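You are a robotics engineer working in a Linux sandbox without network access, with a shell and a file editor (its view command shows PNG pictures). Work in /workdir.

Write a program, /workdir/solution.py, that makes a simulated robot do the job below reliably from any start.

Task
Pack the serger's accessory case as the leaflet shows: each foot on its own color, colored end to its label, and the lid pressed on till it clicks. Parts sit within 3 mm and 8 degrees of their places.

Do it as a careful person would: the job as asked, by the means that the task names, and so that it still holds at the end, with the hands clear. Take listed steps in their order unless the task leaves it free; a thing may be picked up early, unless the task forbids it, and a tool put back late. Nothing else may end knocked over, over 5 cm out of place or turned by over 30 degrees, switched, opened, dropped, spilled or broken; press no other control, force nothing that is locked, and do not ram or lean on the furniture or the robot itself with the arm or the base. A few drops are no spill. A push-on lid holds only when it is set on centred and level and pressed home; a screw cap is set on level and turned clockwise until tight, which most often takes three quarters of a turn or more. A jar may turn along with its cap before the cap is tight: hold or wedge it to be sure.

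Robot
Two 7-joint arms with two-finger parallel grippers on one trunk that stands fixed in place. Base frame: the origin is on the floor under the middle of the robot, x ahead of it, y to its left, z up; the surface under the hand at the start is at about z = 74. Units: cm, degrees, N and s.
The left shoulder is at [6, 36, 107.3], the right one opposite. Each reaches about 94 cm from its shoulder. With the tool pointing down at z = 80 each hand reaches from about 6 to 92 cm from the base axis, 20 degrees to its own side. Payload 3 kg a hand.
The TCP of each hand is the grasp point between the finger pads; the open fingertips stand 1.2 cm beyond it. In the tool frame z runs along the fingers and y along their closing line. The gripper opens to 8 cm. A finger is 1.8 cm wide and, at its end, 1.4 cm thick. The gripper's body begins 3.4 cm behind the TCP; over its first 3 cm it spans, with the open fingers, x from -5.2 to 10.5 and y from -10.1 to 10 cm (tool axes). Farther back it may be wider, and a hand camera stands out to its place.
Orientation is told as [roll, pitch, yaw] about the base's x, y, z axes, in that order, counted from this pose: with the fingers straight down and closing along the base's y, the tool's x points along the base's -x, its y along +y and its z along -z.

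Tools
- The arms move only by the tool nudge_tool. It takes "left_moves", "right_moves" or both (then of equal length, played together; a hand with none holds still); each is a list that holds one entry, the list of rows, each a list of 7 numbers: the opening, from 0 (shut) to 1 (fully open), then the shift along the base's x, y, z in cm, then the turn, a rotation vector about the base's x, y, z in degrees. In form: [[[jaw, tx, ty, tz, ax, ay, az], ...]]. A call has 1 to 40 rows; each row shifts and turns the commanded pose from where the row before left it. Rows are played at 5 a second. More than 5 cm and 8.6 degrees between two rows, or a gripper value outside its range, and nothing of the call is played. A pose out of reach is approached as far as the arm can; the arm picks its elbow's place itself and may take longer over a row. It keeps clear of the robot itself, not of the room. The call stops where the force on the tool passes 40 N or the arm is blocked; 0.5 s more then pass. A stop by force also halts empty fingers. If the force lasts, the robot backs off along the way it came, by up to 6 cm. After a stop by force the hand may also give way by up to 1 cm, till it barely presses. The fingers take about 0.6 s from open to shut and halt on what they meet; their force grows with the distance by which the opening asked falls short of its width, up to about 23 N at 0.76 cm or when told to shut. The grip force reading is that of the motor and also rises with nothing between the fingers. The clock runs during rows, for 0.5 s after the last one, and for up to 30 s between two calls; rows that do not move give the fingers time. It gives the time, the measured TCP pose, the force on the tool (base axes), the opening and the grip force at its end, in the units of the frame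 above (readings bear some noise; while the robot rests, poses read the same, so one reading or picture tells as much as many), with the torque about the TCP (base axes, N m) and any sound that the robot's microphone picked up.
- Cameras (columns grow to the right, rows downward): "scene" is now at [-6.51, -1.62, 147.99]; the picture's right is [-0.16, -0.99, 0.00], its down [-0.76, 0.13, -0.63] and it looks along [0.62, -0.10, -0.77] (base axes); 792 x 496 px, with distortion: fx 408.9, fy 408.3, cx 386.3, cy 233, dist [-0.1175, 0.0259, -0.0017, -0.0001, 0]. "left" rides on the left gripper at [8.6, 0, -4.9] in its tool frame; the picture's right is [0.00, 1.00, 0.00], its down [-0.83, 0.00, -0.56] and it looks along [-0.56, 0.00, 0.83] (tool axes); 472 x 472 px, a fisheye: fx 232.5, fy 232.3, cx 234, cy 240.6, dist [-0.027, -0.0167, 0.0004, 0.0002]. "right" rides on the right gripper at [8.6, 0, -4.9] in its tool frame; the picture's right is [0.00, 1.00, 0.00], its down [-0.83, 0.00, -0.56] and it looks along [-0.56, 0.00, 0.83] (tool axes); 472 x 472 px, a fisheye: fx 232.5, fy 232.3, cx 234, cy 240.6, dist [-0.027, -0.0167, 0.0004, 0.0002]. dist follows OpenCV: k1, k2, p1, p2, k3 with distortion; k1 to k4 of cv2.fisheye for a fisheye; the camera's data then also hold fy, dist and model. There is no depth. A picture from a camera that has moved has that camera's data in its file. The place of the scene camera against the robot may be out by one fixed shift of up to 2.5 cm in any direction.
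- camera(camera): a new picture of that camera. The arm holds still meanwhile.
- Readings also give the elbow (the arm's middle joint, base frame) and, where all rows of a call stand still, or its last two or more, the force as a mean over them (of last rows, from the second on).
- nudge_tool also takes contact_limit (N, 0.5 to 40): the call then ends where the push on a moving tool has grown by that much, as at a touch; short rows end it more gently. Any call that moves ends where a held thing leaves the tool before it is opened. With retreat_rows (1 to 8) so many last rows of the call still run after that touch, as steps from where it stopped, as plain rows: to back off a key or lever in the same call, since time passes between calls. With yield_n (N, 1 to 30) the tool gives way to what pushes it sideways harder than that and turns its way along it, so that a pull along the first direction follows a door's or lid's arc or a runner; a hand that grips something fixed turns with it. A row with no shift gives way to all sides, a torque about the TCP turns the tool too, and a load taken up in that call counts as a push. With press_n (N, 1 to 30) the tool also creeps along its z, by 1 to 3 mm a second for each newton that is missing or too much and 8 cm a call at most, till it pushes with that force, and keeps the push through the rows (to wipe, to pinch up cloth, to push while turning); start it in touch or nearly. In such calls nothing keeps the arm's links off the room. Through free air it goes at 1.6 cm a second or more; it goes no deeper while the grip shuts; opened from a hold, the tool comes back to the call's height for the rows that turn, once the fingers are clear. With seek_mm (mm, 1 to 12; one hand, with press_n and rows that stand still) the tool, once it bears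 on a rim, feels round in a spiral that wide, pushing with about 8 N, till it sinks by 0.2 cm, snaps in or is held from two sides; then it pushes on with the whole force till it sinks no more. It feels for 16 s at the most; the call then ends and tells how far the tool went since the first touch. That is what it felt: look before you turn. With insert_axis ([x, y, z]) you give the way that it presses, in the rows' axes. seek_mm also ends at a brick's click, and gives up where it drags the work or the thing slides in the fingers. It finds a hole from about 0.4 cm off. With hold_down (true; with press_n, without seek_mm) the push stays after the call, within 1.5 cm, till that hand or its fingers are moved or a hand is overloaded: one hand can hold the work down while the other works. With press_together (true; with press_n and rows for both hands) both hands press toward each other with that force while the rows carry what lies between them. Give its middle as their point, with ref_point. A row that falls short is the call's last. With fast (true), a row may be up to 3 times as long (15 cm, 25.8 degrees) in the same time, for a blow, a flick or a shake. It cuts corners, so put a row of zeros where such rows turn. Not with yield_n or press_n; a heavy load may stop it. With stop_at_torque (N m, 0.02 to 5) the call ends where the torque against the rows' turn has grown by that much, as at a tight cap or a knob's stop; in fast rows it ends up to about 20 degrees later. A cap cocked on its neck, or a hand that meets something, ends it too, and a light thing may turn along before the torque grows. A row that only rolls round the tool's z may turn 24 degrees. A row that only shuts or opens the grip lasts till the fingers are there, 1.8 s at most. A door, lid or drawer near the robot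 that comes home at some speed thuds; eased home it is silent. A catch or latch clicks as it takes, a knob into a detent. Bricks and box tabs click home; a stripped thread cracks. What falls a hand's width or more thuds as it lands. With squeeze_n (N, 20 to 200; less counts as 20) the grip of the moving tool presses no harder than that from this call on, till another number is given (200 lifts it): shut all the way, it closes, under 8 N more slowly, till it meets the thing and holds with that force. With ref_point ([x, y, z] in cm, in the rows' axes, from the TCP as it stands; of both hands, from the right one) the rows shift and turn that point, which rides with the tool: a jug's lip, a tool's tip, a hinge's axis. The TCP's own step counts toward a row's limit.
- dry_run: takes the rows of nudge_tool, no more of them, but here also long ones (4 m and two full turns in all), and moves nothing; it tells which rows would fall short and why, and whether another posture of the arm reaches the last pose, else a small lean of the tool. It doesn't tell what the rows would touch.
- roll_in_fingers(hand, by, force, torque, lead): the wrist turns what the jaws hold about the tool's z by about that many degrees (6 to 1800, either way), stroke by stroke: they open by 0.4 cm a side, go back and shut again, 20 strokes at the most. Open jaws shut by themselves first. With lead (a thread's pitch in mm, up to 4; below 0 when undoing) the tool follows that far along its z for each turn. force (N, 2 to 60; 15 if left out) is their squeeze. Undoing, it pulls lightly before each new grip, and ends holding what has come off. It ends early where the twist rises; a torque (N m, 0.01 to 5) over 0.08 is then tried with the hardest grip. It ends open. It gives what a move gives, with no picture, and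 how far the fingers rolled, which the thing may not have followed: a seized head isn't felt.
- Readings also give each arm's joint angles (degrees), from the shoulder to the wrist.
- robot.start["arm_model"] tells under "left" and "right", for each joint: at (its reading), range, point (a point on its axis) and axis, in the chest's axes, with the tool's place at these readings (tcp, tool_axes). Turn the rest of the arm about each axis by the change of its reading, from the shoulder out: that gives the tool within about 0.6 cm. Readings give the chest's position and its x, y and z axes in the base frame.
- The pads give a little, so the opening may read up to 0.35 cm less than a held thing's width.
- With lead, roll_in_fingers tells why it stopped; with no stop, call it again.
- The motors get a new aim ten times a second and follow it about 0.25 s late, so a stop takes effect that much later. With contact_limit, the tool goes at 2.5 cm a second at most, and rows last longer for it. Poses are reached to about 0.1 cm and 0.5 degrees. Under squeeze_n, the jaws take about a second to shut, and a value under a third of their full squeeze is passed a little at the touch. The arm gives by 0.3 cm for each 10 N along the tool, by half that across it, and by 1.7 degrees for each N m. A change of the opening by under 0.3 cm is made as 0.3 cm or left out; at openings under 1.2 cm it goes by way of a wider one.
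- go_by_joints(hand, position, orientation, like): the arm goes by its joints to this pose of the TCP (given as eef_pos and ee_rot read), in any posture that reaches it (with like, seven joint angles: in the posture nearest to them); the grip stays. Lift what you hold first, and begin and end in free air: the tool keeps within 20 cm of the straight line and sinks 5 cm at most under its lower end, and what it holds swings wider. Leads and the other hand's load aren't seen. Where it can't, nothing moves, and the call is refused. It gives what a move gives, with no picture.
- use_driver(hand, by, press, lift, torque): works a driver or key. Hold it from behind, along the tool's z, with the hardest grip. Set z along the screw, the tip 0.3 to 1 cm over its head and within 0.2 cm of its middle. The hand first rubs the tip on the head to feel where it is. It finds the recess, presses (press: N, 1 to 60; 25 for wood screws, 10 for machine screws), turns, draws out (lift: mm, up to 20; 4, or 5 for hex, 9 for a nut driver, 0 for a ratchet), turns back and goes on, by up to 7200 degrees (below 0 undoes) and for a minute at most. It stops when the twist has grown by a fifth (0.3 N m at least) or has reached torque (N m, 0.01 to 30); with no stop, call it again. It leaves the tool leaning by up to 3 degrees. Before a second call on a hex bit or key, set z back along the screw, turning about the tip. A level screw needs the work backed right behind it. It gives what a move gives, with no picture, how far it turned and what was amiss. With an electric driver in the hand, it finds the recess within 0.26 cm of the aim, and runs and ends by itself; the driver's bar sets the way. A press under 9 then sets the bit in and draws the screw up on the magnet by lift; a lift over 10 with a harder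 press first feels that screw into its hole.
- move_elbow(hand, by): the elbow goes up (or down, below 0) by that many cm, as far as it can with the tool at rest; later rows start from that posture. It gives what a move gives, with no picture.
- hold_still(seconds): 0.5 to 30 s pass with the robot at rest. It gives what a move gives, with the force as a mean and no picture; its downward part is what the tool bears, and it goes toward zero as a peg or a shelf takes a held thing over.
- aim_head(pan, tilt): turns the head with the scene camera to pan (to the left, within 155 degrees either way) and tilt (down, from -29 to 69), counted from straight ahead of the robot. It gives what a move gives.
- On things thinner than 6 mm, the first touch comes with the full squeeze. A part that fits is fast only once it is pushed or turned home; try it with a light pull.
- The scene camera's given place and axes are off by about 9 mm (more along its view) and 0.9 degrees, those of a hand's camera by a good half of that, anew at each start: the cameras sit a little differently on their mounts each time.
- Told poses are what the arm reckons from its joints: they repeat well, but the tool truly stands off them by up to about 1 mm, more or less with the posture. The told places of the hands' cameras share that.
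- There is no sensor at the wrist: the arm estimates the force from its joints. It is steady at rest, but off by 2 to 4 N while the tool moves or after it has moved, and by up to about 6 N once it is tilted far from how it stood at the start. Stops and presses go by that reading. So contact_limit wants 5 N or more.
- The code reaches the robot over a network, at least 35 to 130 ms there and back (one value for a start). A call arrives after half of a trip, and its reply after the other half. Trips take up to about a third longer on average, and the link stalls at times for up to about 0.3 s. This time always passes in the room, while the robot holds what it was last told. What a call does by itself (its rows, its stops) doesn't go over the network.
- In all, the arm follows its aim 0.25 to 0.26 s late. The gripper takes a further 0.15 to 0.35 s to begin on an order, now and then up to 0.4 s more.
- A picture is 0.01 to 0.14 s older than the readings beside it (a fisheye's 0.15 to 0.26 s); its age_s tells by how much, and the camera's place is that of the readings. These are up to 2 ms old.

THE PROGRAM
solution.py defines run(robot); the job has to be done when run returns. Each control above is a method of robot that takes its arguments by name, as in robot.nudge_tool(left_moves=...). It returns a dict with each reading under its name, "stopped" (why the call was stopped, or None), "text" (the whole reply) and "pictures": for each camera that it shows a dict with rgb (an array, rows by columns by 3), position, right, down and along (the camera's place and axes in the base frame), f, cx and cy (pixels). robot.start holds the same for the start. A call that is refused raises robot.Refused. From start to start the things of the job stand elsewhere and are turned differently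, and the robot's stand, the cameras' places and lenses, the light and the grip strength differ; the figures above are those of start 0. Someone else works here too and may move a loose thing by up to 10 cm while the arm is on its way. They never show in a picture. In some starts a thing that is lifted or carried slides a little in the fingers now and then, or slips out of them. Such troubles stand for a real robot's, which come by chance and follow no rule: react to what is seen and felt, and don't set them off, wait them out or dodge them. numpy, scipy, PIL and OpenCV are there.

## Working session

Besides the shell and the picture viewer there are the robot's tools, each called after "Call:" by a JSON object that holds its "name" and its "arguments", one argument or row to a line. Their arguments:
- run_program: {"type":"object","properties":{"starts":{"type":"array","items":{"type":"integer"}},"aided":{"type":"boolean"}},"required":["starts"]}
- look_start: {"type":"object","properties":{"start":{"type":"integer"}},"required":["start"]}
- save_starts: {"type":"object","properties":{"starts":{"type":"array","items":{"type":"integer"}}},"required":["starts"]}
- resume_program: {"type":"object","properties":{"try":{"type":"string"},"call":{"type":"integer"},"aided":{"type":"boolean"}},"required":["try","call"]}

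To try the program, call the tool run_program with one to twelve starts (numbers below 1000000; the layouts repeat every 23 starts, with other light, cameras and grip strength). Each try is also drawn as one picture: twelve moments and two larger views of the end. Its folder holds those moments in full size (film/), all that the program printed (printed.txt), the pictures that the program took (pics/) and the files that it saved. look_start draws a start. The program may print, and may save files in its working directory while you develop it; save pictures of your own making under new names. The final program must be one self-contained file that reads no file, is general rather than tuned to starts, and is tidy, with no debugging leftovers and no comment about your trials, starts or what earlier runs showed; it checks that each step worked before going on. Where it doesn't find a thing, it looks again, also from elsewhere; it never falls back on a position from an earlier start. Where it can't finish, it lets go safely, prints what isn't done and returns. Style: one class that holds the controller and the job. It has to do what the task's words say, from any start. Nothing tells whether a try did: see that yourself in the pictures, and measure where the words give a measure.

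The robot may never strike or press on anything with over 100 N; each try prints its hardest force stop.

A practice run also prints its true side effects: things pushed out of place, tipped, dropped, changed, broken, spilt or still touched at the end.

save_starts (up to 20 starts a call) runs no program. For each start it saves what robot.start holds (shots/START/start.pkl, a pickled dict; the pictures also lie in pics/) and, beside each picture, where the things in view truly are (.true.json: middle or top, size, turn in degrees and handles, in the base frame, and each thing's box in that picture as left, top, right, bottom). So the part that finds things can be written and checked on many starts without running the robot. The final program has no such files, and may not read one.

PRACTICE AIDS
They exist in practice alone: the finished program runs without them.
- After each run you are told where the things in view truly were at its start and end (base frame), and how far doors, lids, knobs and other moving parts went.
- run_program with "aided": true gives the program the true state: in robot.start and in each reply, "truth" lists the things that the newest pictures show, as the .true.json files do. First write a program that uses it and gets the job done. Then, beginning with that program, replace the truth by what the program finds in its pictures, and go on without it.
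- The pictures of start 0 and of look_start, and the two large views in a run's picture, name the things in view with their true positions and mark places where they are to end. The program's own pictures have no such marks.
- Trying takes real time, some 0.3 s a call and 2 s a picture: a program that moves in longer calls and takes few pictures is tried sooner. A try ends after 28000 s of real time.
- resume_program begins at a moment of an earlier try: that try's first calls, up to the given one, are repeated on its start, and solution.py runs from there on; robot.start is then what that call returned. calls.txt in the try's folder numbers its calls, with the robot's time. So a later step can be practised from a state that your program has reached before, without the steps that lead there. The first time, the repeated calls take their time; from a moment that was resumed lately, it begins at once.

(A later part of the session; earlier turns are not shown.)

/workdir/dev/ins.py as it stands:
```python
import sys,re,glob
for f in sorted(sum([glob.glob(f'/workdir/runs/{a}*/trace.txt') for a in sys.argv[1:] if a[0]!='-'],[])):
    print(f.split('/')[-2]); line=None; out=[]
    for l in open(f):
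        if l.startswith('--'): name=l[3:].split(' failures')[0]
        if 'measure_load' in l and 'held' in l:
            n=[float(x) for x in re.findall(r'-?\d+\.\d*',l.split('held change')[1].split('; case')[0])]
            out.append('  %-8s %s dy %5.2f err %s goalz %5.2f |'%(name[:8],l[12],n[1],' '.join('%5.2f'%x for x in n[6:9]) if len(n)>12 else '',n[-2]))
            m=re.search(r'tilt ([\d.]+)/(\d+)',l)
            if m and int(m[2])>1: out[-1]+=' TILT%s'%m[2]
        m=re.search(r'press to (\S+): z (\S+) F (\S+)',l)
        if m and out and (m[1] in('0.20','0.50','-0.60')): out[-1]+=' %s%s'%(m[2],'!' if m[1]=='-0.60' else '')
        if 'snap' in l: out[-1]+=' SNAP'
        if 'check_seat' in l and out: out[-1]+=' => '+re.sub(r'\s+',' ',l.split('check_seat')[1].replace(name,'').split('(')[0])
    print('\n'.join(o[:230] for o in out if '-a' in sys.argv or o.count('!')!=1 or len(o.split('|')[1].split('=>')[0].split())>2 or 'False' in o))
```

```bash
cd /workdir && python3 dev/ins.py 019 | tail -40; for s in 9 12; do echo "=== $s"; grep -n "TROUBLE" runs/019_start$s/trace.txt | head -20; done
```

```text
019_start21
  piping f l dy  0.02 err -0.09  0.07  0.03 goalz  0.07 | 0.14 =>  True err [-0.05 0.04 0.01] dyaw 0.1 tilt 0.0/0 distinct True off 
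  elastic  l dy  0.06 err  0.03  0.07 -0.05 goalz -0.06 | 0.21 =>  True err [-0.03 0.16 -0.01] dyaw 0.1 tilt 0.0/0 distinct True off 
  blind he l dy -0.03 err  0.08  0.02  0.02 goalz -0.07 | 0.17 =>  True err [0.06 0.07 0.05] dyaw 0.2 tilt 0.0/0 distinct True off 
  cording  l dy  0.04 err  0.07  0.05 -0.06 goalz -0.07 | 0.21 =>  True err [ 0.05 0.08 -0.03] dyaw 0.1 tilt 0.0/0 distinct True off 
  ruffle f l dy -0.02 err -0.03 -0.03  0.00 goalz -0.03 | 0.20 =>  True err [-0.05 0.06 -0.03] dyaw 1.1 tilt 0.0/0 distinct True off 
  beading  l dy  0.06 err  0.15  0.14  0.02 goalz -0.01 | 0.22 =>  True err [0.07 0.07 0.01] dyaw 0.1 tilt 0.0/0 distinct True off 
  thimble  r dy -0.01 err  0.02  0.04  0.00 goalz -0.00 | 0.19 =>  True err [ 0.06 -0.02 0. ] dyaw 0.0 tilt 0.0/0 distinct True off 
  needle c r dy  0.02 err  0.02  0.06 -0.07 goalz -0.01 | 0.22 =>  True err [-0.03 -0.02 0.03] dyaw 0.2 tilt 0.0/0 distinct True off 
  oil bott l dy -0.02 err -0.12  0.03  0.06 goalz -0.01 | 0.16 =>  True err [-0.03 -0.02 0.05] dyaw 0.2 tilt 0.0/0 distinct True off 
  looper b r dy  0.03 err -0.01  0.09 -0.07 goalz -0.00 | 0.20 =>  True err [-0.1 -0.06 -0.07] dyaw 0.3 tilt 0.0/0 distinct True off  =>  piping foot True err [-0.05 0.03 0.01] dyaw 0.1 tilt 0.0/0 distinct True off  =>  elastic fo
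  needle i r dy  0.02 err -0.09  0.04 -0.00 goalz  0.00 | 0.16 =>  True err [-0.19 -0.07 0. ] dyaw 0.1 tilt 0.0/0 distinct True off  =>  piping foot True err [-0.03 0.01 0.01] dyaw 0.2 tilt 0.0/0 distinct True off  =>  elastic foo
  lid      r dy  0.04 err  0.05  0.08 -0.09 goalz -0.03 | 0.50 SNAP
019_start22
  piping f l dy -0.05 err  0.06 -0.13 -0.05 goalz  0.06 | 0.17 =>  True err [-0.05 -0.08 0.01] dyaw 0.5 tilt 0.0/0 distinct True off 
  elastic  l dy -0.07 err  0.04 -0.12 -0.03 goalz  0.02 | 0.24 =>  True err [ 0.07 -0.07 -0.01] dyaw 0.5 tilt 0.0/0 distinct True off 
  blind he l dy  0.03 err  0.01 -0.01  0.06 goalz -0.01 | 0.17 =>  True err [-0.15 -0.06 0.05] dyaw 0.5 tilt 0.0/0 distinct True off 
  cording  l dy  0.03 err -0.03  0.01 -0.06 goalz -0.07 | 0.17 =>  True err [-0.13 -0.05 -0.03] dyaw 0.6 tilt 0.0/0 distinct True off 
  ruffle f l dy -0.08 err  0.17 -0.15 -0.08 goalz  0.05 | 0.27 =>  True err [ 0.06 -0.07 -0.03] dyaw 0.6 tilt 0.0/0 distinct True off 
  beading  l dy -0.04 err  0.03 -0.13  0.02 goalz -0.01 | 0.24 =>  True err [-0.05 -0.06 0.01] dyaw 0.5 tilt 0.0/0 distinct True off 
  thimble  l dy  0.04 err -0.09 -0.08  0.03 goalz -0.03 | 0.27 =>  True err [-0.13 -0.09 0. ] dyaw 0.0 tilt 0.0/0 distinct True off 
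  needle c l dy -0.11 err  0.13 -0.09  0.01 goalz -0.08 | 0.40 0.40 0.40 0.48 0.23 =>  True err [0.14 0.02 0.03] dyaw -0.4 tilt 0.0/0 distinct True off 
  oil bott l dy -0.05 err  0.04 -0.11  0.04 goalz  0.01 | 0.22 =>  True err [ 0.04 -0.05 0.05] dyaw 0.6 tilt 0.0/0 distinct True off 
  needle i l dy -0.07 err  0.06 -0.09 -0.02 goalz  0.02 | 0.39 0.39 0.25 =>  True err [0.22 0.01 0. ] dyaw -0.3 tilt 0.0/0 distinct True off 
  looper b r dy  0.01 err -0.01 -0.17 -0.08 goalz  0.10 | 0.18 =>  True err [-0.03 -0.13 -0.07] dyaw 0.5 tilt 0.0/0 distinct True off  =>  piping foot True err [-0.11 -0.04 0.01] dyaw 0.4 tilt 0.0/0 distinct True off  =>  elastic 
  lid      r dy  0.01 err  0.10 -0.17  0.01 goalz -0.03 | 0.48 SNAP
019_start9
  piping f l dy  0.00 err  0.07  0.03 -0.03 goalz -0.06 | 0.23 =>  True err [ 0.04 -0.08 0.01] dyaw 0.2 tilt 0.0/0 distinct True off 
  elastic  l dy -0.03 err  0.11 -0.05  0.07 goalz  0.02 | 0.22 =>  True err [ 0.13 0.07 -0.01] dyaw 0.2 tilt 0.0/0 distinct True off 
  blind he l dy -0.03 err  0.03 -0.09  0.10 goalz  0.05 | 0.17 =>  True err [-0.08 -0.04 0.05] dyaw 0.3 tilt 0.0/0 distinct True off 
  cording  l dy  0.01 err -0.00 -0.01 -0.08 goalz  0.05 | 0.20 =>  True err [-0.04 -0.05 -0.03] dyaw -0.7 tilt 0.0/0 distinct True off 
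  ruffle f l dy  0.01 err  0.15 -0.04  0.26 goalz  0.01 | TILT3 0.34 0.44 0.39 0.40 0.70 0.46 0.52 0.31 0.48 0.47 0.37
  ruffle f l dy -0.01 err -0.01 -0.12 -0.03 goalz -0.00 | 0.23 =>  True err [ 0.03 -0. -0.03] dyaw 0.1 tilt 0.0/0 distinct True off 
  beading  l dy  0.05 err  0.05 -0.01  0.29 goalz  0.02 | 0.21 =>  True err [-0.05 0.05 0.01] dyaw 0.2 tilt 0.0/0 distinct True off 
  thimble  l dy  0.01 err  0.18 -0.08  0.01 goalz -0.02 | 0.19 =>  True err [ 0.13 -0.17 0. ] dyaw 0.0 tilt 0.0/0 distinct True off 
  needle c l dy -0.03 err  0.09  0.08  0.12 goalz  0.01 | 0.19 =>  True err [ 0.08 -0.08 0.03] dyaw 0.2 tilt 0.0/0 distinct True off 
  oil bott l dy -0.01 err  0.04  0.07  0.08 goalz -0.02 | 0.39 0.50 0.20 =>  True err [0.06 0.03 0.05] dyaw 0.2 tilt 0.0/0 distinct True off 
  needle i r dy  0.00 err  0.15 -0.01  0.02 goalz -0.02 | 0.15 =>  True err [ 0.11 -0.03 0. ] dyaw 0.1 tilt 0.0/0 distinct True off 
  looper b r dy  0.00 err  0.12 -0.07 -0.08 goalz  0.10 | 0.20 =>  True err [ 0.09 -0.06 -0.07] dyaw 0.1 tilt 0.0/0 distinct True off  =>  piping foot True err [-0.04 -0.14 0.01] dyaw -0.0 tilt 0.0/0 distinct True off  =>  elastic
  lid      r dy -0.01 err -0.02 -0.02  0.04 goalz  0.04 | 0.42 SNAP
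=== 9
25:  72   147s l TROUBLE in travel: it slipped from the fingers
75: 171   318s l TROUBLE in travel: the way is blocked
108: 252   444s l TROUBLE in lower_into_seat: it does not go into its place
=== 12
190: 411   868s l TROUBLE in approach: there is no way to grip it
196: 415   900s l TROUBLE in approach: there is no way to grip it
205: 443   996s l TROUBLE in approach: there is no way to grip it
211: 447  1019s l TROUBLE in approach: there is no way to grip it
217: 451  1040s l TROUBLE in approach: there is no way to grip it
226: 479  1123s l TROUBLE in approach: there is no way to grip it
232: 483  1144s l TROUBLE in approach: there is no way to grip it
238: 487  1164s l TROUBLE in approach: there is no way to grip it
247: 515  1244s l TROUBLE in approach: there is no way to grip it
253: 519  1263s l TROUBLE in approach: there is no way to grip it
259: 523  1282s l TROUBLE in approach: there is no way to grip it
268: 551  1362s l TROUBLE in approach: there is no way to grip it
284: 563  1401s l TROUBLE in approach: there is no way to grip it
290: 567  1420s l TROUBLE in approach: there is no way to grip it
299: 595  1499s l TROUBLE in approach: there is no way to grip it
307: 610  1550s l TROUBLE in pick: it does not sit in the fingers as it should
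313: 615  1566s l TROUBLE in approach: there is no way to grip it
322: 645  1647s l TROUBLE in approach: there is no way to grip it
328: 651  1669s l TROUBLE in approach: there is no way to grip it
334: 657  1690s l TROUBLE in approach: there is no way to grip it
```

```bash
cd /workdir && for s in 19 20; do echo "=== $s"; cat runs/019_start$s/printed.txt | tail -5; tail -12 runs/019_start$s/trace.txt | cut -c1-220; tail -3 runs/019_start$s/calls.txt | cut -c1-200; done; for s in 9 13 14 15 16 17 18 21 22 12; do tail -2 runs/019_start$s/printed.txt | cut -c1-420; done
```

```text
=== 19
   5    12s r get_bearings case err [ 0.3 -0.1  0. ] dyaw -0.3 tilt 0.0/0 mat [66.21  6.07 73.99] (7.1s)
  19    35s r calibrate_camera [-0.03 -0.05 -0.    0.08  0.1   0.01] tint [ 0.06 -0.15] err [-0.    0.02  0.  ] dyaw 0.1 tilt 0.0/0 (1.2s)
  34    62s l calibrate_camera [ 0.32  0.27 -0.51 -0.15 -0.07 -0.62] tint [ 0.06 -0.14] err [-0.04 -0.    0.  ] dyaw 0.2 tilt 0.0/0 (1.2s)
55 90.6 s camera
56 92.7 s nudge_tool
57 92.8 s camera
=== 20
 212   376s l choose_plan direct ax1 skew 0 pitch -0 roll 0 open 4.2/1.8 str 67.1 tw -8 -> [58.  0.] pitch 0 tw -100 (0.1s)
 214   381s l note ruffle foot w 4.3 at [79.9 22.5 74.9] err [ 0.06  0.08 -0.03] dyaw 0.2 tilt 0.0/0 (0.0s)
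 215   381s l choose_plan direct ax1 skew 0 pitch -0 roll 0 open 4.2/1.8 str 67.1 tw -8 -> [58.  0.] pitch 0 tw -100 (0.1s)
 219   390s l pick width 1.79/1.78 (0.0s)
      ! 220 stopped in row 20 (left hand): the held thing left the tool; the commanded pose is no None []
 220   394s l TROUBLE in travel: it slipped from the fingers
-- ruffle foot failures 1
 222   396s l find_case_again  (3.5s)
 223   396s l choose_plan RELOC ax1 skew 0 pitch -2 roll -0 open 4.3/1.8 str 55.0 tw -101 -> [43. -8.] pitch -2 tw -86 (0.6s)
 227   406s l sight ruffle foot NOT THERE (1.1s)
 229   408s l note ruffle foot None (0.0s)
 231   410s l find_case_again  (3.3s)
252 439.2 s camera
253 441.2 s nudge_tool
254 441.2 s camera
The case is packed and shut.
END time 995 calls 511 pictures 123 cpu 166 troubles 3 piping foot: it slipped from the fingers; cording foot: the way is blocked; ruffle foot: it does not go into its place
The case is packed and shut.
END time 1107 calls 516 pictures 136 cpu 204 troubles 3 needle case: the fingers met something; needle inserter: it slipped from the fingers
The case is packed and shut.
END time 1024 calls 503 pictures 115 cpu 163 troubles 1 needle inserter: it does not go into its place
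The case is packed and shut.
END time 939 calls 468 pictures 122 cpu 163 troubles 2 cording foot: it slipped from the fingers; needle case: it slipped from the fingers
The case is packed and shut.
END time 1082 calls 508 pictures 128 cpu 174 troubles 1 ruffle foot: it does not sit in the fingers as it should
The case is packed and shut.
END time 1232 calls 620 pictures 150 cpu 224 troubles 4 blind hem foot: it does not go into its place; ruffle foot: it slipped from the fingers; needle inserter: it slipped from the fingers
The case is packed and shut.
END time 1253 calls 587 pictures 128 cpu 194 troubles 2 beading foot: it does not go into its place; oil bottle: it does not go into its place
The case is packed and shut.
END time 1271 calls 630 pictures 163 cpu 246 troubles 4 needle inserter: it does not sit in the fingers as it should
The case is packed and shut.
END time 849 calls 442 pictures 112 cpu 147 troubles 0 
Not done: looper brush, lid (last trouble: the way is blocked).
END time 2411 calls 957 pictures 352 cpu 782 troubles 60 looper brush: there is no way to grip it; looper brush: it does not sit in the fingers as it should; looper brush: the way is blocked
```

```bash
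cd /workdir && sed -n 60,125p runs/019_start9/trace.txt | cut -c1-200
```

```text
 139   252s l note blind hem foot w 3.9 at [56.6 17.5 74.9] err [0.1  0.   0.06] dyaw -0.7 tilt 0.0/0 (0.0s)
 140   252s l choose_plan direct ax1 skew 0 pitch -0 roll 0 open 4.2/1.8 str 46.2 tw 2 -> [58.  5.] pitch -0 tw 76 (0.2s)
 144   261s l pick width 1.73/1.78 (0.0s)
 146   265s l measure_load held change [ 0.   -0.03  0.    0.    0.    0.  ] err [ 0.03 -0.09  0.1 ] dyaw 0.0 tilt 0.1/1; goal [-0.02 -0.01  0.05  0.22]; case err [0.09 0.02 0.  ] dyaw 0.2 tilt 0.0/0 
 148   268s l press to 0.20: z 0.17 F 0.2 (0.0s)
 149   270s l press to -0.35: z 0.04 F 9.1 (0.0s)
 150   272s l press to -0.01: z 0.04 F 2.7 (0.0s)
 156   280s l check_seat blind hem foot True err [-0.08 -0.04  0.05] dyaw 0.3 tilt 0.0/0 distinct True off  (0.1s)
-- cording foot failures 0
 157   280s l choose_plan RELOC ax1 skew 0 pitch 43 roll 0 open 6.2/1.8 str 70.7 tw -155 -> [64. 24.] pitch 43 tw -94 (0.6s)
 162   295s l note cording foot w 4.7 at [90.7 15.3 74. ] err [ 0.02  0.   -0.03] dyaw -0.1 tilt 0.0/0 (0.0s)
 163   295s l choose_plan RELOC ax1 skew 0 pitch 38 roll 0 open 8.0/1.8 str 71.1 tw -155 -> [64. 24.] pitch 38 tw -95 (0.7s)
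 166   308s l note cording foot w 4.2 at [90.7 15.3 74. ] err [ 0.01  0.   -0.03] dyaw -0.2 tilt 0.0/0 (0.0s)
 167   308s l choose_plan RELOC ax1 skew 2 pitch 33 roll 0 open 4.3/1.8 str 71.0 tw -155 -> [64. 24.] pitch 33 tw -96 (0.6s)
 171   318s l pick width 1.75/1.78 (0.0s)
 171   318s l TROUBLE in travel: the way is blocked
-- cording foot failures 1
 179   331s l find_case_again  (5.2s)
 180   331s l choose_plan direct ax1 skew 0 pitch -0 roll 0 open 3.0/1.8 str 51.4 tw -103 -> [ 58. -14.] pitch -0 tw -91 (0.1s)
 184   343s l note cording foot w 3.3 at [64.  24.2 74.9] err [ 0.02 -0.01 -0.02] dyaw -1.2 tilt 0.0/0 (0.0s)
 185   343s l choose_plan direct ax1 skew 0 pitch -0 roll 0 open 3.0/1.8 str 51.4 tw -105 -> [ 58. -14.] pitch -0 tw -91 (0.1s)
 187   348s l note cording foot w 3.2 at [64.  24.2 74.9] err [ 0.02 -0.01 -0.02] dyaw -1.3 tilt 0.0/0 (0.0s)
 188   348s l choose_plan direct ax1 skew 0 pitch -0 roll 0 open 3.0/1.8 str 51.4 tw -105 -> [ 58. -14.] pitch -0 tw -91 (0.2s)
 192   356s l pick width 1.73/1.78 (0.0s)
 194   360s l measure_load held change [-0.    0.01  0.   -0.    0.    0.  ] err [-0.   -0.01 -0.08] dyaw -0.9 tilt 0.3/1; goal [-0.05  0.02  0.05  0.19]; case err [ 0.07 -0.04  0.  ] dyaw 0.3 tilt 0.
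 196   364s l press to 0.20: z 0.20 F 1.3 (0.0s)
 197   366s l press to -0.35: z -0.00 F 9.4 (0.0s)
 198   367s l press to -0.05: z -0.00 F 3.9 (0.0s)
 204   374s l check_seat cording foot True err [-0.04 -0.05 -0.03] dyaw -0.7 tilt 0.0/0 distinct True off  (0.2s)
-- ruffle foot failures 0
 205   374s l choose_plan direct ax1 skew 0 pitch 20 roll 0 open 4.2/1.8 str 33.3 tw 36 -> [ 58. -10.] pitch 20 tw -89 (0.1s)
 209   383s l note ruffle foot w 3.8 at [37.7 25.8 74. ] err [ 0.06  0.13 -0.03] dyaw -0.6 tilt 0.0/0 (0.0s)
 210   383s l choose_plan direct ax1 skew 0 pitch 20 roll 0 open 4.2/1.8 str 33.2 tw 35 -> [ 58. -10.] pitch 20 tw -89 (0.1s)
 212   388s l note ruffle foot w 3.4 at [37.7 25.8 74. ] err [ 0.05  0.13 -0.03] dyaw -0.6 tilt 0.0/0 (0.0s)
 213   388s l choose_plan direct ax1 skew 0 pitch 20 roll 0 open 4.2/1.8 str 33.2 tw 35 -> [ 58. -10.] pitch 20 tw -89 (0.1s)
 217   396s l pick width 1.73/1.78 (0.0s)
 219   403s l measure_load held change [ 0.01  0.01 -0.01 -0.    0.    0.  ] err [ 0.15 -0.04  0.26] dyaw -0.6 tilt 0.1/3; goal [-0.08 -0.11  0.01 -0.19]; case err [0.04 0.   0.  ] dyaw 0.2 tilt 0.0/0
 221   407s l press to 0.20: z 0.34 F 2.2 (0.0s)
 224   410s l press to 0.20: z 0.44 F 4.2 (0.0s)
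 227   414s l press to 0.20: z 0.39 F 4.8 (0.0s)
 230   418s l press to 0.20: z 0.40 F 3.6 (0.0s)
 233   421s l press to 0.20: z 0.70 F 11.4 (0.0s)
 236   425s l press to 0.20: z 0.46 F 5.5 (0.0s)
 239   428s l press to 0.20: z 0.52 F 5.3 (0.0s)
 242   432s l press to 0.20: z 0.31 F 3.1 (0.0s)
 245   436s l press to 0.20: z 0.48 F 5.7 (0.0s)
 248   439s l press to 0.20: z 0.47 F 6.3 (0.0s)
 251   443s l press to 0.20: z 0.37 F 5.6 (0.0s)
 252   444s l TROUBLE in lower_into_seat: it does not go into its place
 256   450s l glide stopped [0.04 0.02 0.42] from goal F 1.9 (0.0s)
-- ruffle foot failures 1
 260   456s l find_case_again  (4.8s)
 261   456s l choose_plan direct ax1 skew 0 pitch -0 roll 0 open 3.0/1.8 str 56.0 tw -81 -> [ 58. -10.] pitch -0 tw -94 (0.2s)
 265   470s l note ruffle foot w 3.5 at [ 42.9 -16.   74. ] err [-0.05 -0.09 -0.03] dyaw -0.4 tilt 0.0/0 (0.0s)
 266   470s l choose_plan direct ax1 skew 0 pitch -0 roll 0 open 3.0/1.8 str 56.0 tw 99 -> [ 58. -10.] pitch -0 tw 87 (0.2s)
 268   475s l note ruffle foot w 3.7 at [ 42.9 -16.   74. ] err [-0.05 -0.08 -0.03] dyaw -0.3 tilt 0.0/0 (0.0s)
 269   475s l choose_plan direct ax1 skew 0 pitch -0 roll 0 open 3.0/1.8 str 56.0 tw 99 -> [ 58. -10.] pitch -0 tw 87 (0.2s)
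 273   485s l pick width 1.73/1.78 (0.0s)
 275   488s l measure_load held change [ 0.01 -0.01  0.01  0.    0.    0.  ] err [-0.01 -0.12 -0.03] dyaw 0.2 tilt 0.3/0; goal [ 0.    0.06 -0.   -0.09]; case err [ 0.05 -0.05  0.  ] dyaw 0.1 tilt 0.0
 277   493s l press to 0.20: z 0.23 F 0.9 (0.0s)
 278   495s l press to -0.35: z 0.03 F 9.6 (0.0s)
 279   497s l press to -0.02: z 0.03 F 4.2 (0.0s)
 285   506s l check_seat ruffle foot True err [ 0.03 -0.   -0.03] dyaw 0.1 tilt 0.0/0 distinct True off  (0.2s)
-- beading foot failures 0
 286   506s l choose_plan direct ax1 skew 0 pitch -0 roll 0 open 4.2/1.8 str 63.4 tw 44 -> [58. -6.] pitch -0 tw -96 (0.2s)
 290   515s l note beading foot w 3.7 at [77.2 29.7 74.9] err [-0.07  0.09  0.02] dyaw -0.5 tilt 0.0/0 (0.0s)
```

```bash
cd /workdir && grep -n "needle inserter" runs/019_start21/trace.txt | head -3; awk '/-- needle inserter failures 0/{f=1} f' runs/019_start21/trace.txt | cut -c1-190 | grep -v "check_seat.*True" | head -100
```

```text
6:  57    95s r note needle inserter w 9.8 at [79.7 24.7 74.9] err [-0.    0.06  0.01] dyaw 0.3 tilt 0.0/0 (0.0s)
140:-- needle inserter failures 0
142: 318   581s l note needle inserter w 10.1 at [79.6 24.7 74.9] err [-0.03  0.04  0.01] dyaw 0.0 tilt 0.0/0 (0.0s)
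-- needle inserter failures 0
 314   570s l choose_plan direct ax1 skew 0 pitch -20 roll 0 open 4.7/2.3 str 68.0 tw -60 -> [ 68. -18.] pitch -20 tw -8 (0.0s)
 318   581s l note needle inserter w 10.1 at [79.6 24.7 74.9] err [-0.03  0.04  0.01] dyaw 0.0 tilt 0.0/0 (0.0s)
 319   581s l choose_plan direct ax1 skew 0 pitch -20 roll 0 open 4.7/2.3 str 68.0 tw -60 -> [ 68. -18.] pitch -20 tw -8 (0.0s)
 321   588s l note needle inserter w 9.0 at [79.6 24.7 74.9] err [-0.03  0.04  0.01] dyaw 0.0 tilt 0.0/0 (0.0s)
 322   588s l choose_plan direct ax1 skew 0 pitch -20 roll 0 open 4.7/2.3 str 68.0 tw -60 -> [ 68. -18.] pitch -20 tw -8 (0.0s)
 326   601s l TROUBLE in pick: it does not sit in the fingers as it should
-- needle inserter failures 1
 329   605s l find_case_again  (6.3s)
 330   605s l choose_plan direct ax1 skew 0 pitch -20 roll 0 open 4.7/2.3 str 68.0 tw -60 -> [ 67. -18.] pitch -20 tw -8 (0.0s)
 334   624s l note needle inserter w 10.1 at [79.6 24.7 74.9] err [-0.1  -0.01  0.01] dyaw 0.1 tilt 0.0/0 (0.0s)
 335   624s l choose_plan direct ax1 skew 0 pitch -20 roll 0 open 4.7/2.3 str 68.0 tw -60 -> [ 67. -18.] pitch -20 tw -8 (0.0s)
 337   631s l note needle inserter w 9.1 at [79.6 24.7 74.9] err [-0.1  -0.01  0.01] dyaw 0.1 tilt 0.0/0 (0.0s)
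 338   631s l choose_plan direct ax1 skew 0 pitch -20 roll 0 open 4.7/2.3 str 68.0 tw -60 -> [ 67. -18.] pitch -20 tw -8 (0.0s)
 342   644s l TROUBLE in pick: it does not sit in the fingers as it should
-- needle inserter failures 2
 345   648s l find_case_again  (5.8s)
 368   709s r note lid w 30.1 at [ 58.2 -39.8  75.1] err [0.   0.06 0.15] dyaw -0.7 tilt 1.4/0 (0.0s)
 368   709s r note looper brush w 11.0 at [ 75.9 -33.6  74.9] err [-0.02 -0.07 -0.12] dyaw 0.4 tilt 0.0/0 (0.0s)
 368   709s r note needle inserter w 9.7 at [79.5 24.7 74.9] err [ 0.04 -0.05 -0.04] dyaw 0.7 tilt 0.0/0 (0.0s)
 368   709s r survey mat [ 67.36 -11.45  73.96] leaflet [ 94.76 -18.68  73.94] true [94.6, -18.8, 87.3] (17.4s)
 370   742s l choose_plan direct ax1 skew 0 pitch -20 roll 0 open 4.7/2.3 str 67.8 tw -60 -> [ 67. -17.] pitch -20 tw -8 (0.0s)
 374   753s l note needle inserter w 10.2 at [79.6 24.7 74.9] err [ 0.03  0.01 -0.04] dyaw 0.2 tilt 0.0/0 (0.0s)
 375   753s l choose_plan direct ax1 skew 0 pitch -20 roll 0 open 4.7/2.3 str 67.9 tw -60 -> [ 67. -17.] pitch -20 tw -8 (0.0s)
 377   759s l note needle inserter w 9.2 at [79.6 24.7 74.9] err [ 0.03  0.01 -0.04] dyaw 0.3 tilt 0.0/0 (0.0s)
 378   759s l choose_plan direct ax1 skew 0 pitch -20 roll 0 open 4.7/2.3 str 67.9 tw -60 -> [ 67. -17.] pitch -20 tw -8 (0.0s)
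 382   772s l TROUBLE in pick: it does not sit in the fingers as it should
-- needle inserter failures 3
 385   776s l find_case_again  (5.6s)
 386   776s l choose_plan direct ax1 skew 0 pitch -20 roll 0 open 4.7/2.3 str 67.9 tw -60 -> [ 68. -17.] pitch -20 tw -8 (0.0s)
 390   794s l note needle inserter w 10.3 at [79.5 24.7 74.9] err [-0.   -0.05 -0.04] dyaw 0.5 tilt 0.0/0 (0.0s)
 391   794s l choose_plan direct ax1 skew 0 pitch -20 roll 0 open 4.7/2.3 str 67.9 tw -60 -> [ 68. -17.] pitch -20 tw -8 (0.0s)
 393   804s l note needle inserter w 9.1 at [79.5 24.7 74.9] err [-0.   -0.05 -0.04] dyaw 0.5 tilt 0.0/0 (0.0s)
 394   804s l choose_plan direct ax1 skew 0 pitch -20 roll 0 open 4.7/2.3 str 67.9 tw -60 -> [ 68. -17.] pitch -20 tw -8 (0.0s)
 398   816s l TROUBLE in pick: it does not sit in the fingers as it should
-- needle inserter failures 4
 401   820s l find_case_again  (5.4s)
 402   820s l choose_plan RELOC ax1 skew 0 pitch -2 roll 0 open 3.7/1.2 str 66.4 tw -55 -> [64. 12.] pitch -2 tw -13 (0.6s)
 406   835s l note needle inserter w 10.4 at [79.5 24.7 74.9] err [-0.02  0.02 -0.04] dyaw -0.2 tilt 0.0/0 (0.0s)
 407   835s l choose_plan RELOC ax1 skew 0 pitch -2 roll 0 open 3.7/1.2 str 66.4 tw -55 -> [64. 12.] pitch -2 tw -13 (0.6s)
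 409   842s l note needle inserter w 9.7 at [79.5 24.7 74.9] err [-0.02  0.02 -0.04] dyaw -0.2 tilt 0.0/0 (0.0s)
 410   842s l choose_plan RELOC ax1 skew 0 pitch -2 roll 0 open 3.7/1.2 str 66.4 tw -55 -> [64. 12.] pitch -2 tw -13 (0.7s)
 414   852s l pick width 1.13/1.20 (0.0s)
-- needle inserter failures 4
 419   860s l choose_plan RELOC ax1 skew 0 pitch -2 roll 0 open 3.7/1.2 str 54.7 tw -13 -> [64. 12.] pitch -2 tw -13 (0.7s)
 423   869s l note needle inserter w 10.4 at [63.9 12.  74.9] err [ 0.03 -0.01 -0.04] dyaw 0.7 tilt 0.0/0 (0.0s)
 424   869s l choose_plan RELOC ax1 skew 0 pitch -2 roll 0 open 3.7/1.2 str 54.6 tw -12 -> [64. 12.] pitch -2 tw -13 (0.7s)
 426   881s l note needle inserter w 9.7 at [63.9 12.  74.9] err [ 0.03 -0.01 -0.04] dyaw 0.7 tilt 0.0/0 (0.0s)
 427   881s l choose_plan RELOC ax1 skew 0 pitch -2 roll 0 open 3.7/1.2 str 54.6 tw -12 -> [64. 12.] pitch -2 tw -13 (0.7s)
 431   899s l pick width 1.13/1.20 (0.0s)
-- needle inserter failures 4
 436   904s l choose_plan RELOC ax1 skew 0 pitch -2 roll 0 open 3.7/1.2 str 54.7 tw -13 -> [64. 12.] pitch -2 tw -13 (0.7s)
 440   913s l note needle inserter w 10.5 at [63.9 12.  74.9] err [ 0.04  0.03 -0.04] dyaw -0.6 tilt 0.0/0 (0.0s)
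 441   913s l choose_plan RELOC ax1 skew 0 pitch -2 roll 0 open 3.7/1.2 str 54.6 tw -13 -> [64. 12.] pitch -2 tw -13 (0.7s)
 443   920s l note needle inserter w 9.8 at [63.9 11.9 74.9] err [ 0.04 -0.   -0.04] dyaw 0.2 tilt 0.0/0 (0.0s)
 444   920s l choose_plan RELOC ax1 skew 0 pitch -2 roll 0 open 3.7/1.2 str 54.6 tw -13 -> [64. 12.] pitch -2 tw -13 (0.7s)
 448   930s l pick width 1.13/1.20 (0.0s)
-- needle inserter failures 4
 453   936s l choose_plan RELOC ax1 skew 0 pitch -2 roll 0 open 3.7/1.2 str 54.6 tw -13 -> [64. 12.] pitch -2 tw -13 (0.7s)
 457   943s l note needle inserter w 10.4 at [63.9 12.  74.9] err [-0.01 -0.06 -0.04] dyaw 0.0 tilt 0.0/0 (0.0s)
 458   943s l choose_plan RELOC ax1 skew 0 pitch -2 roll 0 open 3.7/1.2 str 54.6 tw -13 -> [64. 12.] pitch -2 tw -13 (0.7s)
 460   950s l note needle inserter w 9.7 at [63.9 12.  74.9] err [-0.01 -0.06 -0.04] dyaw 0.1 tilt 0.0/0 (0.0s)
 461   950s l choose_plan RELOC ax1 skew 0 pitch -2 roll 0 open 3.7/1.2 str 54.6 tw -13 -> [64. 12.] pitch -2 tw -13 (0.7s)
 465   963s l pick width 1.13/1.20 (0.0s)
-- needle inserter failures 4
 470   969s l choose_plan RELOC ax1 skew 0 pitch -2 roll 0 open 3.7/1.2 str 54.7 tw -13 -> [64. 12.] pitch -2 tw -13 (0.7s)
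 474   976s l note needle inserter w 10.4 at [63.9 11.9 74.9] err [ 0.    0.05 -0.04] dyaw 0.1 tilt 0.0/0 (0.0s)
 475   976s l choose_plan RELOC ax1 skew 0 pitch -2 roll 0 open 3.7/1.2 str 54.7 tw -13 -> [64. 12.] pitch -2 tw -13 (0.6s)
 477   983s l note needle inserter w 9.5 at [63.9 11.9 74.9] err [ 0.    0.05 -0.04] dyaw 0.1 tilt 0.0/0 (0.0s)
 478   983s l choose_plan RELOC ax1 skew 0 pitch -2 roll 0 open 3.7/1.2 str 54.7 tw -13 -> [64. 12.] pitch -2 tw -13 (0.7s)
 482   998s l pick width 1.12/1.20 (0.0s)
-- needle inserter failures 4
 487  1003s l choose_plan RELOC ax1 skew 0 pitch -2 roll 0 open 3.7/1.2 str 54.7 tw -13 -> [64. 12.] pitch -2 tw -13 (0.6s)
 491  1010s l note needle inserter w 10.3 at [63.9 12.  74.9] err [-0.05 -0.06 -0.04] dyaw 0.8 tilt 0.0/0 (0.0s)
 492  1010s l choose_plan RELOC ax1 skew 0 pitch -2 roll 0 open 3.7/1.2 str 54.6 tw -12 -> [64. 12.] pitch -2 tw -13 (0.6s)
 494  1016s l note needle inserter w 9.6 at [63.9 12.  74.9] err [-0.05 -0.06 -0.04] dyaw 0.8 tilt 0.0/0 (0.0s)
 495  1016s l choose_plan RELOC ax1 skew 0 pitch -2 roll 0 open 3.7/1.2 str 54.6 tw -12 -> [64. 12.] pitch -2 tw -13 (0.6s)
 499  1026s l pick width 1.10/1.20 (0.0s)
-- needle inserter failures 4
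 504  1032s l choose_plan RELOC ax1 skew 0 pitch -2 roll 0 open 3.7/1.2 str 54.6 tw -13 -> [64. 12.] pitch -2 tw -13 (0.6s)
 508  1040s l note needle inserter w 10.4 at [63.9 12.  74.9] err [-0.06 -0.07 -0.04] dyaw 1.3 tilt 0.0/0 (0.0s)
 509  1040s l choose_plan RELOC ax1 skew 0 pitch -2 roll 0 open 3.7/1.2 str 54.6 tw -12 -> [64. 12.] pitch -2 tw -13 (0.6s)
 511  1046s l note needle inserter w 9.7 at [63.9 12.  74.9] err [-0.06 -0.07 -0.04] dyaw 1.3 tilt 0.0/0 (0.0s)
 512  1046s l choose_plan RELOC ax1 skew 0 pitch -2 roll 0 open 3.7/1.2 str 54.6 tw -12 -> [64. 12.] pitch -2 tw -13 (0.7s)
 516  1056s l pick width 1.13/1.20 (0.0s)
-- needle inserter failures 4
 521  1062s l choose_plan RELOC ax1 skew 0 pitch -2 roll 0 open 3.7/1.2 str 54.6 tw -13 -> [64. 12.] pitch -2 tw -13 (0.6s)
 525  1069s l note needle inserter w 10.3 at [63.9 12.  74.9] err [-0.08 -0.06 -0.04] dyaw 1.1 tilt 0.0/0 (0.0s)
 526  1069s l choose_plan RELOC ax1 skew 0 pitch -2 roll 0 open 3.7/1.2 str 54.6 tw -12 -> [64. 12.] pitch -2 tw -13 (0.6s)
 528  1075s l note needle inserter w 9.5 at [63.9 12.  74.9] err [-0.08 -0.06 -0.04] dyaw 1.1 tilt 0.0/0 (0.0s)
 529  1075s l choose_plan RELOC ax1 skew 0 pitch -2 roll 0 open 3.7/1.2 str 54.6 tw -12 -> [64. 12.] pitch -2 tw -13 (0.6s)
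 533  1087s l pick width 1.13/1.20 (0.0s)
-- looper brush failures 0
 539  1097s r choose_plan direct ax1 skew 0 pitch -0 roll 0 open 3.6/1.2 str 61.8 tw -33 -> [67. -6.] pitch 0 tw -20 (0.1s)
 543  1106s r note looper brush w 10.6 at [ 76.  -33.6  74.9] err [-0.06  0.03 -0.12] dyaw 0.5 tilt 0.0/0 (0.0s)
 544  1106s r choose_plan direct ax1 skew 0 pitch -0 roll 0 open 3.6/1.2 str 61.9 tw -33 -> [67. -6.] pitch 0 tw -20 (0.1s)
 546  1111s r note looper brush w 10.5 at [ 76.  -33.6  74.9] err [-0.06  0.03 -0.12] dyaw 0.5 tilt 0.0/0 (0.0s)
 547  1111s r choose_plan direct ax1 skew 0 pitch -0 roll 0 open 3.6/1.2 str 61.9 tw -33 -> [67. -6.] pitch 0 tw -20 (0.1s)
 551  1120s r pick width 1.10/1.18 (0.0s)
 553  1123s r measure_load held change [ 0.    0.03 -0.    0.    0.01  0.01] err [-0.01  0.09 -0.07] dyaw 0.2 tilt 0.2/0; goal [-0.13 -0.07 -0.   -0.08]; case err [-0.01 -0.09  0.  ] dyaw 0.
```

```bash
cd /workdir && for s in 13 16 14 17 18; do echo "=== $s"; grep -B7 -A3 "TROUBLE" runs/019_start$s/trace.txt | grep -v "press to" | cut -c1-200 | head -48; done
```

```text
=== 13
-- needle case failures 0
 274   556s l choose_plan direct ax1 skew 0 pitch -0 roll 0 open 2.7/1.5 str 70.8 tw -31 -> [68. -1.] pitch -0 tw -14 (0.1s)
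 278   564s l note needle case w 9.4 at [80.8 11.1 74.9] err [-0.08  0.06  0.04] dyaw 0.1 tilt 0.0/0 (0.0s)
 279   564s l choose_plan direct ax1 skew 0 pitch -0 roll 0 open 2.7/1.5 str 70.8 tw -31 -> [68. -1.] pitch -0 tw -14 (0.1s)
 281   572s l note needle case w 8.9 at [80.8 11.1 74.9] err [-0.08  0.06  0.04] dyaw 0.1 tilt 0.0/0 (0.0s)
 282   572s l choose_plan direct ax1 skew 0 pitch -0 roll 0 open 2.7/1.5 str 70.8 tw -31 -> [68. -1.] pitch -0 tw -14 (0.1s)
 284   579s l glide stopped [0.11 0.03 0.69] from goal F 3.5 (0.0s)
 284   579s l TROUBLE in pick: the fingers met something
-- needle case failures 1
 287   582s l find_case_again  (4.3s)
 288   582s l choose_plan direct ax1 skew 0 pitch -0 roll 0 open 2.1/1.5 str 70.7 tw -31 -> [68. -1.] pitch -0 tw -14 (0.1s)
 292   598s l note needle case w 9.4 at [80.8 11.1 74.9] err [-0.09  0.08  0.04] dyaw -0.2 tilt 0.0/0 (0.0s)
 293   598s l choose_plan direct ax1 skew 0 pitch -0 roll 0 open 2.1/1.5 str 70.7 tw -32 -> [68. -1.] pitch -0 tw -14 (0.1s)
 295   606s l note needle case w 8.9 at [80.8 11.1 74.9] err [ 0.1  -0.08  0.04] dyaw -0.2 tilt 0.0/0 (0.0s)
 296   606s l choose_plan direct ax1 skew 0 pitch -0 roll 0 open 2.7/1.5 str 70.8 tw -31 -> [68. -1.] pitch -0 tw -14 (0.1s)
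 298   612s l glide stopped [ 0.09 -0.06  0.69] from goal F 6.2 (0.0s)
 298   612s l TROUBLE in pick: the fingers met something
-- needle case failures 2
 301   616s l find_case_again  (4.0s)
 324   662s r note lid w 25.5 at [ 65.4 -28.8  74.9] err [-0.   -0.17 -0.02] dyaw -0.7 tilt 0.0/0 (0.0s)
--
 380   813s l note needle inserter w 10.3 at [81.1 32.2 74.9] err [ 0.13  0.02 -0.  ] dyaw -0.2 tilt 0.0/0 (0.0s)
 381   813s l choose_plan direct ax1 skew 0 pitch -0 roll 0 open 3.6/1.2 str 67.3 tw 91 -> [71. -5.] pitch -0 tw -13 (0.1s)
 383   819s l note needle inserter w 9.9 at [81.1 32.2 74.9] err [ 0.13  0.02 -0.  ] dyaw -0.2 tilt 0.0/0 (0.0s)
 384   819s l choose_plan direct ax1 skew 0 pitch -0 roll 0 open 3.6/1.2 str 67.3 tw 92 -> [71. -5.] pitch -0 tw -13 (0.1s)
 388   830s l pick width 1.10/1.20 (0.0s)
 390   836s l measure_load held change [-0.    0.03 -0.   -0.   -0.    0.  ] err [0.06 0.12 0.24] dyaw 0.2 tilt 0.1/0; goal [-0.11  0.14 -0.04 -0.33]; case err [-0.12  0.07  0.  ] dyaw -0.1 tilt 0.0/0
      ! 391 stopped in row 3 (left hand): the held thing left the tool; the commanded pose is now None []
 391   842s l TROUBLE in glide: it slipped from the fingers
-- needle inserter failures 1
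 394   845s l find_case_again  (6.4s)
 398   867s l check_seat needle inserter False err [-0.29  0.1  -0.3 ] dyaw -0.0 tilt 0.0/4 distinct True off [ 0.3 -0.   0.3  0.  -2.9 -0.4] (0.1s)
=== 16
 211   410s l check_seat cording foot True err [ 0.13  0.18 -0.03] dyaw -0.2 tilt 0.0/0 distinct True off  (0.2s)
-- ruffle foot failures 0
 212   410s l choose_plan direct ax1 skew 0 pitch -10 roll 0 open 4.2/1.8 str 33.6 tw -92 -> [ 60. -15.] pitch -10 tw -84 (0.1s)
 216   420s l note ruffle foot w 4.7 at [41.9 23.  74. ] err [ 0.06  0.1  -0.03] dyaw -2.6 tilt 0.0/0 (0.0s)
 217   420s l choose_plan direct ax1 skew 0 pitch 10 roll 0 open 4.2/1.8 str 33.6 tw 86 -> [ 60. -15.] pitch 10 tw 96 (0.1s)
 219   425s l note ruffle foot w 4.7 at [41.9 23.  74. ] err [ 0.06  0.1  -0.03] dyaw -2.6 tilt 0.0/0 (0.0s)
 220   425s l choose_plan direct ax1 skew 0 pitch 10 roll 0 open 4.2/1.8 str 33.6 tw 86 -> [ 60. -15.] pitch 10 tw 96 (0.1s)
 224   436s l TROUBLE in pick: it does not sit in the fingers as it should
-- ruffle foot failures 1
 227   440s l find_case_again  (4.6s)
 228   440s l choose_plan direct ax1 skew 0 pitch 10 roll 0 open 4.2/1.8 str 33.6 tw 86 -> [ 60. -15.] pitch 10 tw 96 (0.1s)
=== 14
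 373   740s l TROUBLE in lower_into_seat: it does not go into its place
-- needle inserter failures 1
 381   755s l find_case_again  (6.6s)
 382   755s l choose_plan direct ax1 skew 0 pitch -0 roll 0 open 2.4/1.2 str 50.0 tw 15 -> [66. -0.] pitch 0 tw -13 (0.2s)
=== 17
 201   362s l TROUBLE in lower_into_seat: it does not go into its place
 205   368s l glide stopped [ 0.11 -0.05  0.21] from goal F 0.9 (0.0s)
-- blind hem foot failures 1
 209   374s l find_case_again  (4.9s)
--
 270   477s l choose_plan direct ax1 skew 0 pitch -10 roll 0 open 4.2/1.8 str 40.7 tw -117 -> [63. -5.] pitch -10 tw 83 (0.2s)
 274   486s l note ruffle foot w 3.9 at [50.5 33.2 74. ] err [-0.01 -0.15 -0.03] dyaw 0.2 tilt 0.0/0 (0.0s)
 275   486s l choose_plan direct ax1 skew 0 pitch 10 roll 0 open 4.2/1.8 str 40.5 tw 61 -> [63. -5.] pitch 10 tw -97 (0.1s)
 277   492s l note ruffle foot w 3.6 at [50.5 33.2 74. ] err [-0.01 -0.15 -0.03] dyaw 0.2 tilt 0.0/0 (0.0s)
 278   492s l choose_plan direct ax1 skew 0 pitch 10 roll 0 open 4.2/1.8 str 40.5 tw 61 -> [63. -5.] pitch 10 tw -97 (0.1s)
 282   504s l pick width 1.71/1.78 (0.0s)
      ! 283 stopped in row 14 (left hand): the held thing left the tool; the commanded pose is no None []
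 283   507s l TROUBLE in travel: it slipped from the fingers
-- ruffle foot failures 1
 285   510s l find_case_again  (4.7s)
 286   510s l choose_plan RELOC ax1 skew 1 pitch -2 roll -0 open 4.4/1.8 str 45.2 tw -11 -> [ 49. -12.] pitch 9 tw -85 (0.7s)
--
 297   546s l note ruffle foot w 3.4 at [46.1 13.5 74.9] err [ 0.16 -0.19  0.04] dyaw -170.6 tilt 90.0/90 (0.0s)
 298   546s l choose_plan RELOC ax0 skew 0 pitch 45 roll 0 open 6.8/4.4 str 37.6 tw -46 -> [46. 12.] pitch -27 tw 84 (0.7s)
 300   558s l note ruffle foot w 3.5 at [46.1 13.5 74.9] err [ 0.15 -0.19  0.04] dyaw -170.6 tilt 90.0/90 (0.0s)
 301   558s l choose_plan RELOC ax0 skew 0 pitch 45 roll 0 open 6.8/4.4 str 37.6 tw -47 -> [46. 12.] pitch -27 tw 84 (0.7s)
      ! 305 stopped in row 2 (left hand): the held thing left the tool; the commanded pose is now None []
 305   571s l glide stopped [0.03 0.02 0.06] from goal F -0.5 (0.0s)
 305   571s l pick width 3.33/4.36 (0.0s)
 306   577s l TROUBLE in travel: it slipped from the fingers
-- ruffle foot failures 2
 309   580s l find_case_again  (3.7s)
 332   622s r note lid w 27.8 at [ 69.  -24.6  74.9] err [-0.06  0.07 -0.02] dyaw 0.2 tilt 0.0/0 (0.0s)
--
 474   933s l choose_plan RELOC ax1 skew 2 pitch -4 roll -1 open 3.6/1.2 str 55.2 tw -47 -> [64. 28.] pitch 5 tw 111 (0.6s)
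 478   947s l note needle inserter w 10.2 at [68.5 41.9 74.7] err [0.19 0.03 0.15] dyaw 0.8 tilt 11.7/9 (0.0s)
 479   947s l choose_plan RELOC ax1 skew 3 pitch -2 roll 5 open 3.9/1.2 str 53.4 tw -45 -> [64. 28.] pitch 7 tw 111 (0.6s)
 481   953s l note needle inserter w 9.4 at [68.3 41.9 74.6] err [0.15 0.03 0.1 ] dyaw 1.3 tilt 11.1/9 (0.0s)
 482   953s l choose_plan RELOC ax1 skew 2 pitch 1 roll -6 open 3.6/1.2 str 57.1 tw -45 -> [64. 28.] pitch 9 tw 110 (0.7s)
 486   964s l pick width 1.15/1.20 (0.0s)
      ! 487 stopped in row 7 (left hand): the held thing left the tool; the commanded pose is now None []
 487   967s l TROUBLE in travel: it slipped from the fingers
-- needle inserter failures 1
 489   971s l find_case_again  (5.4s)
 490   971s l choose_plan RELOC ax1 skew 5 pitch -2 roll -0 open 3.8/1.2 str 52.6 tw -6 -> [64. 28.] pitch 5 tw 112 (0.6s)
=== 18
 281   583s l TROUBLE in lower_into_seat: it does not go into its place
 285   590s l glide stopped [ 0.03 -0.03  0.56] from goal F 0.0 (0.0s)
-- beading foot failures 1
 289   596s l find_case_again  (4.0s)
--
 430   888s l TROUBLE in lower_into_seat: it does not go into its place
 434   895s l glide stopped [-0.05 -0.02  0.2 ] from goal F 0.5 (0.0s)
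-- oil bottle failures 1
 438   901s l find_case_again  (4.9s)
```

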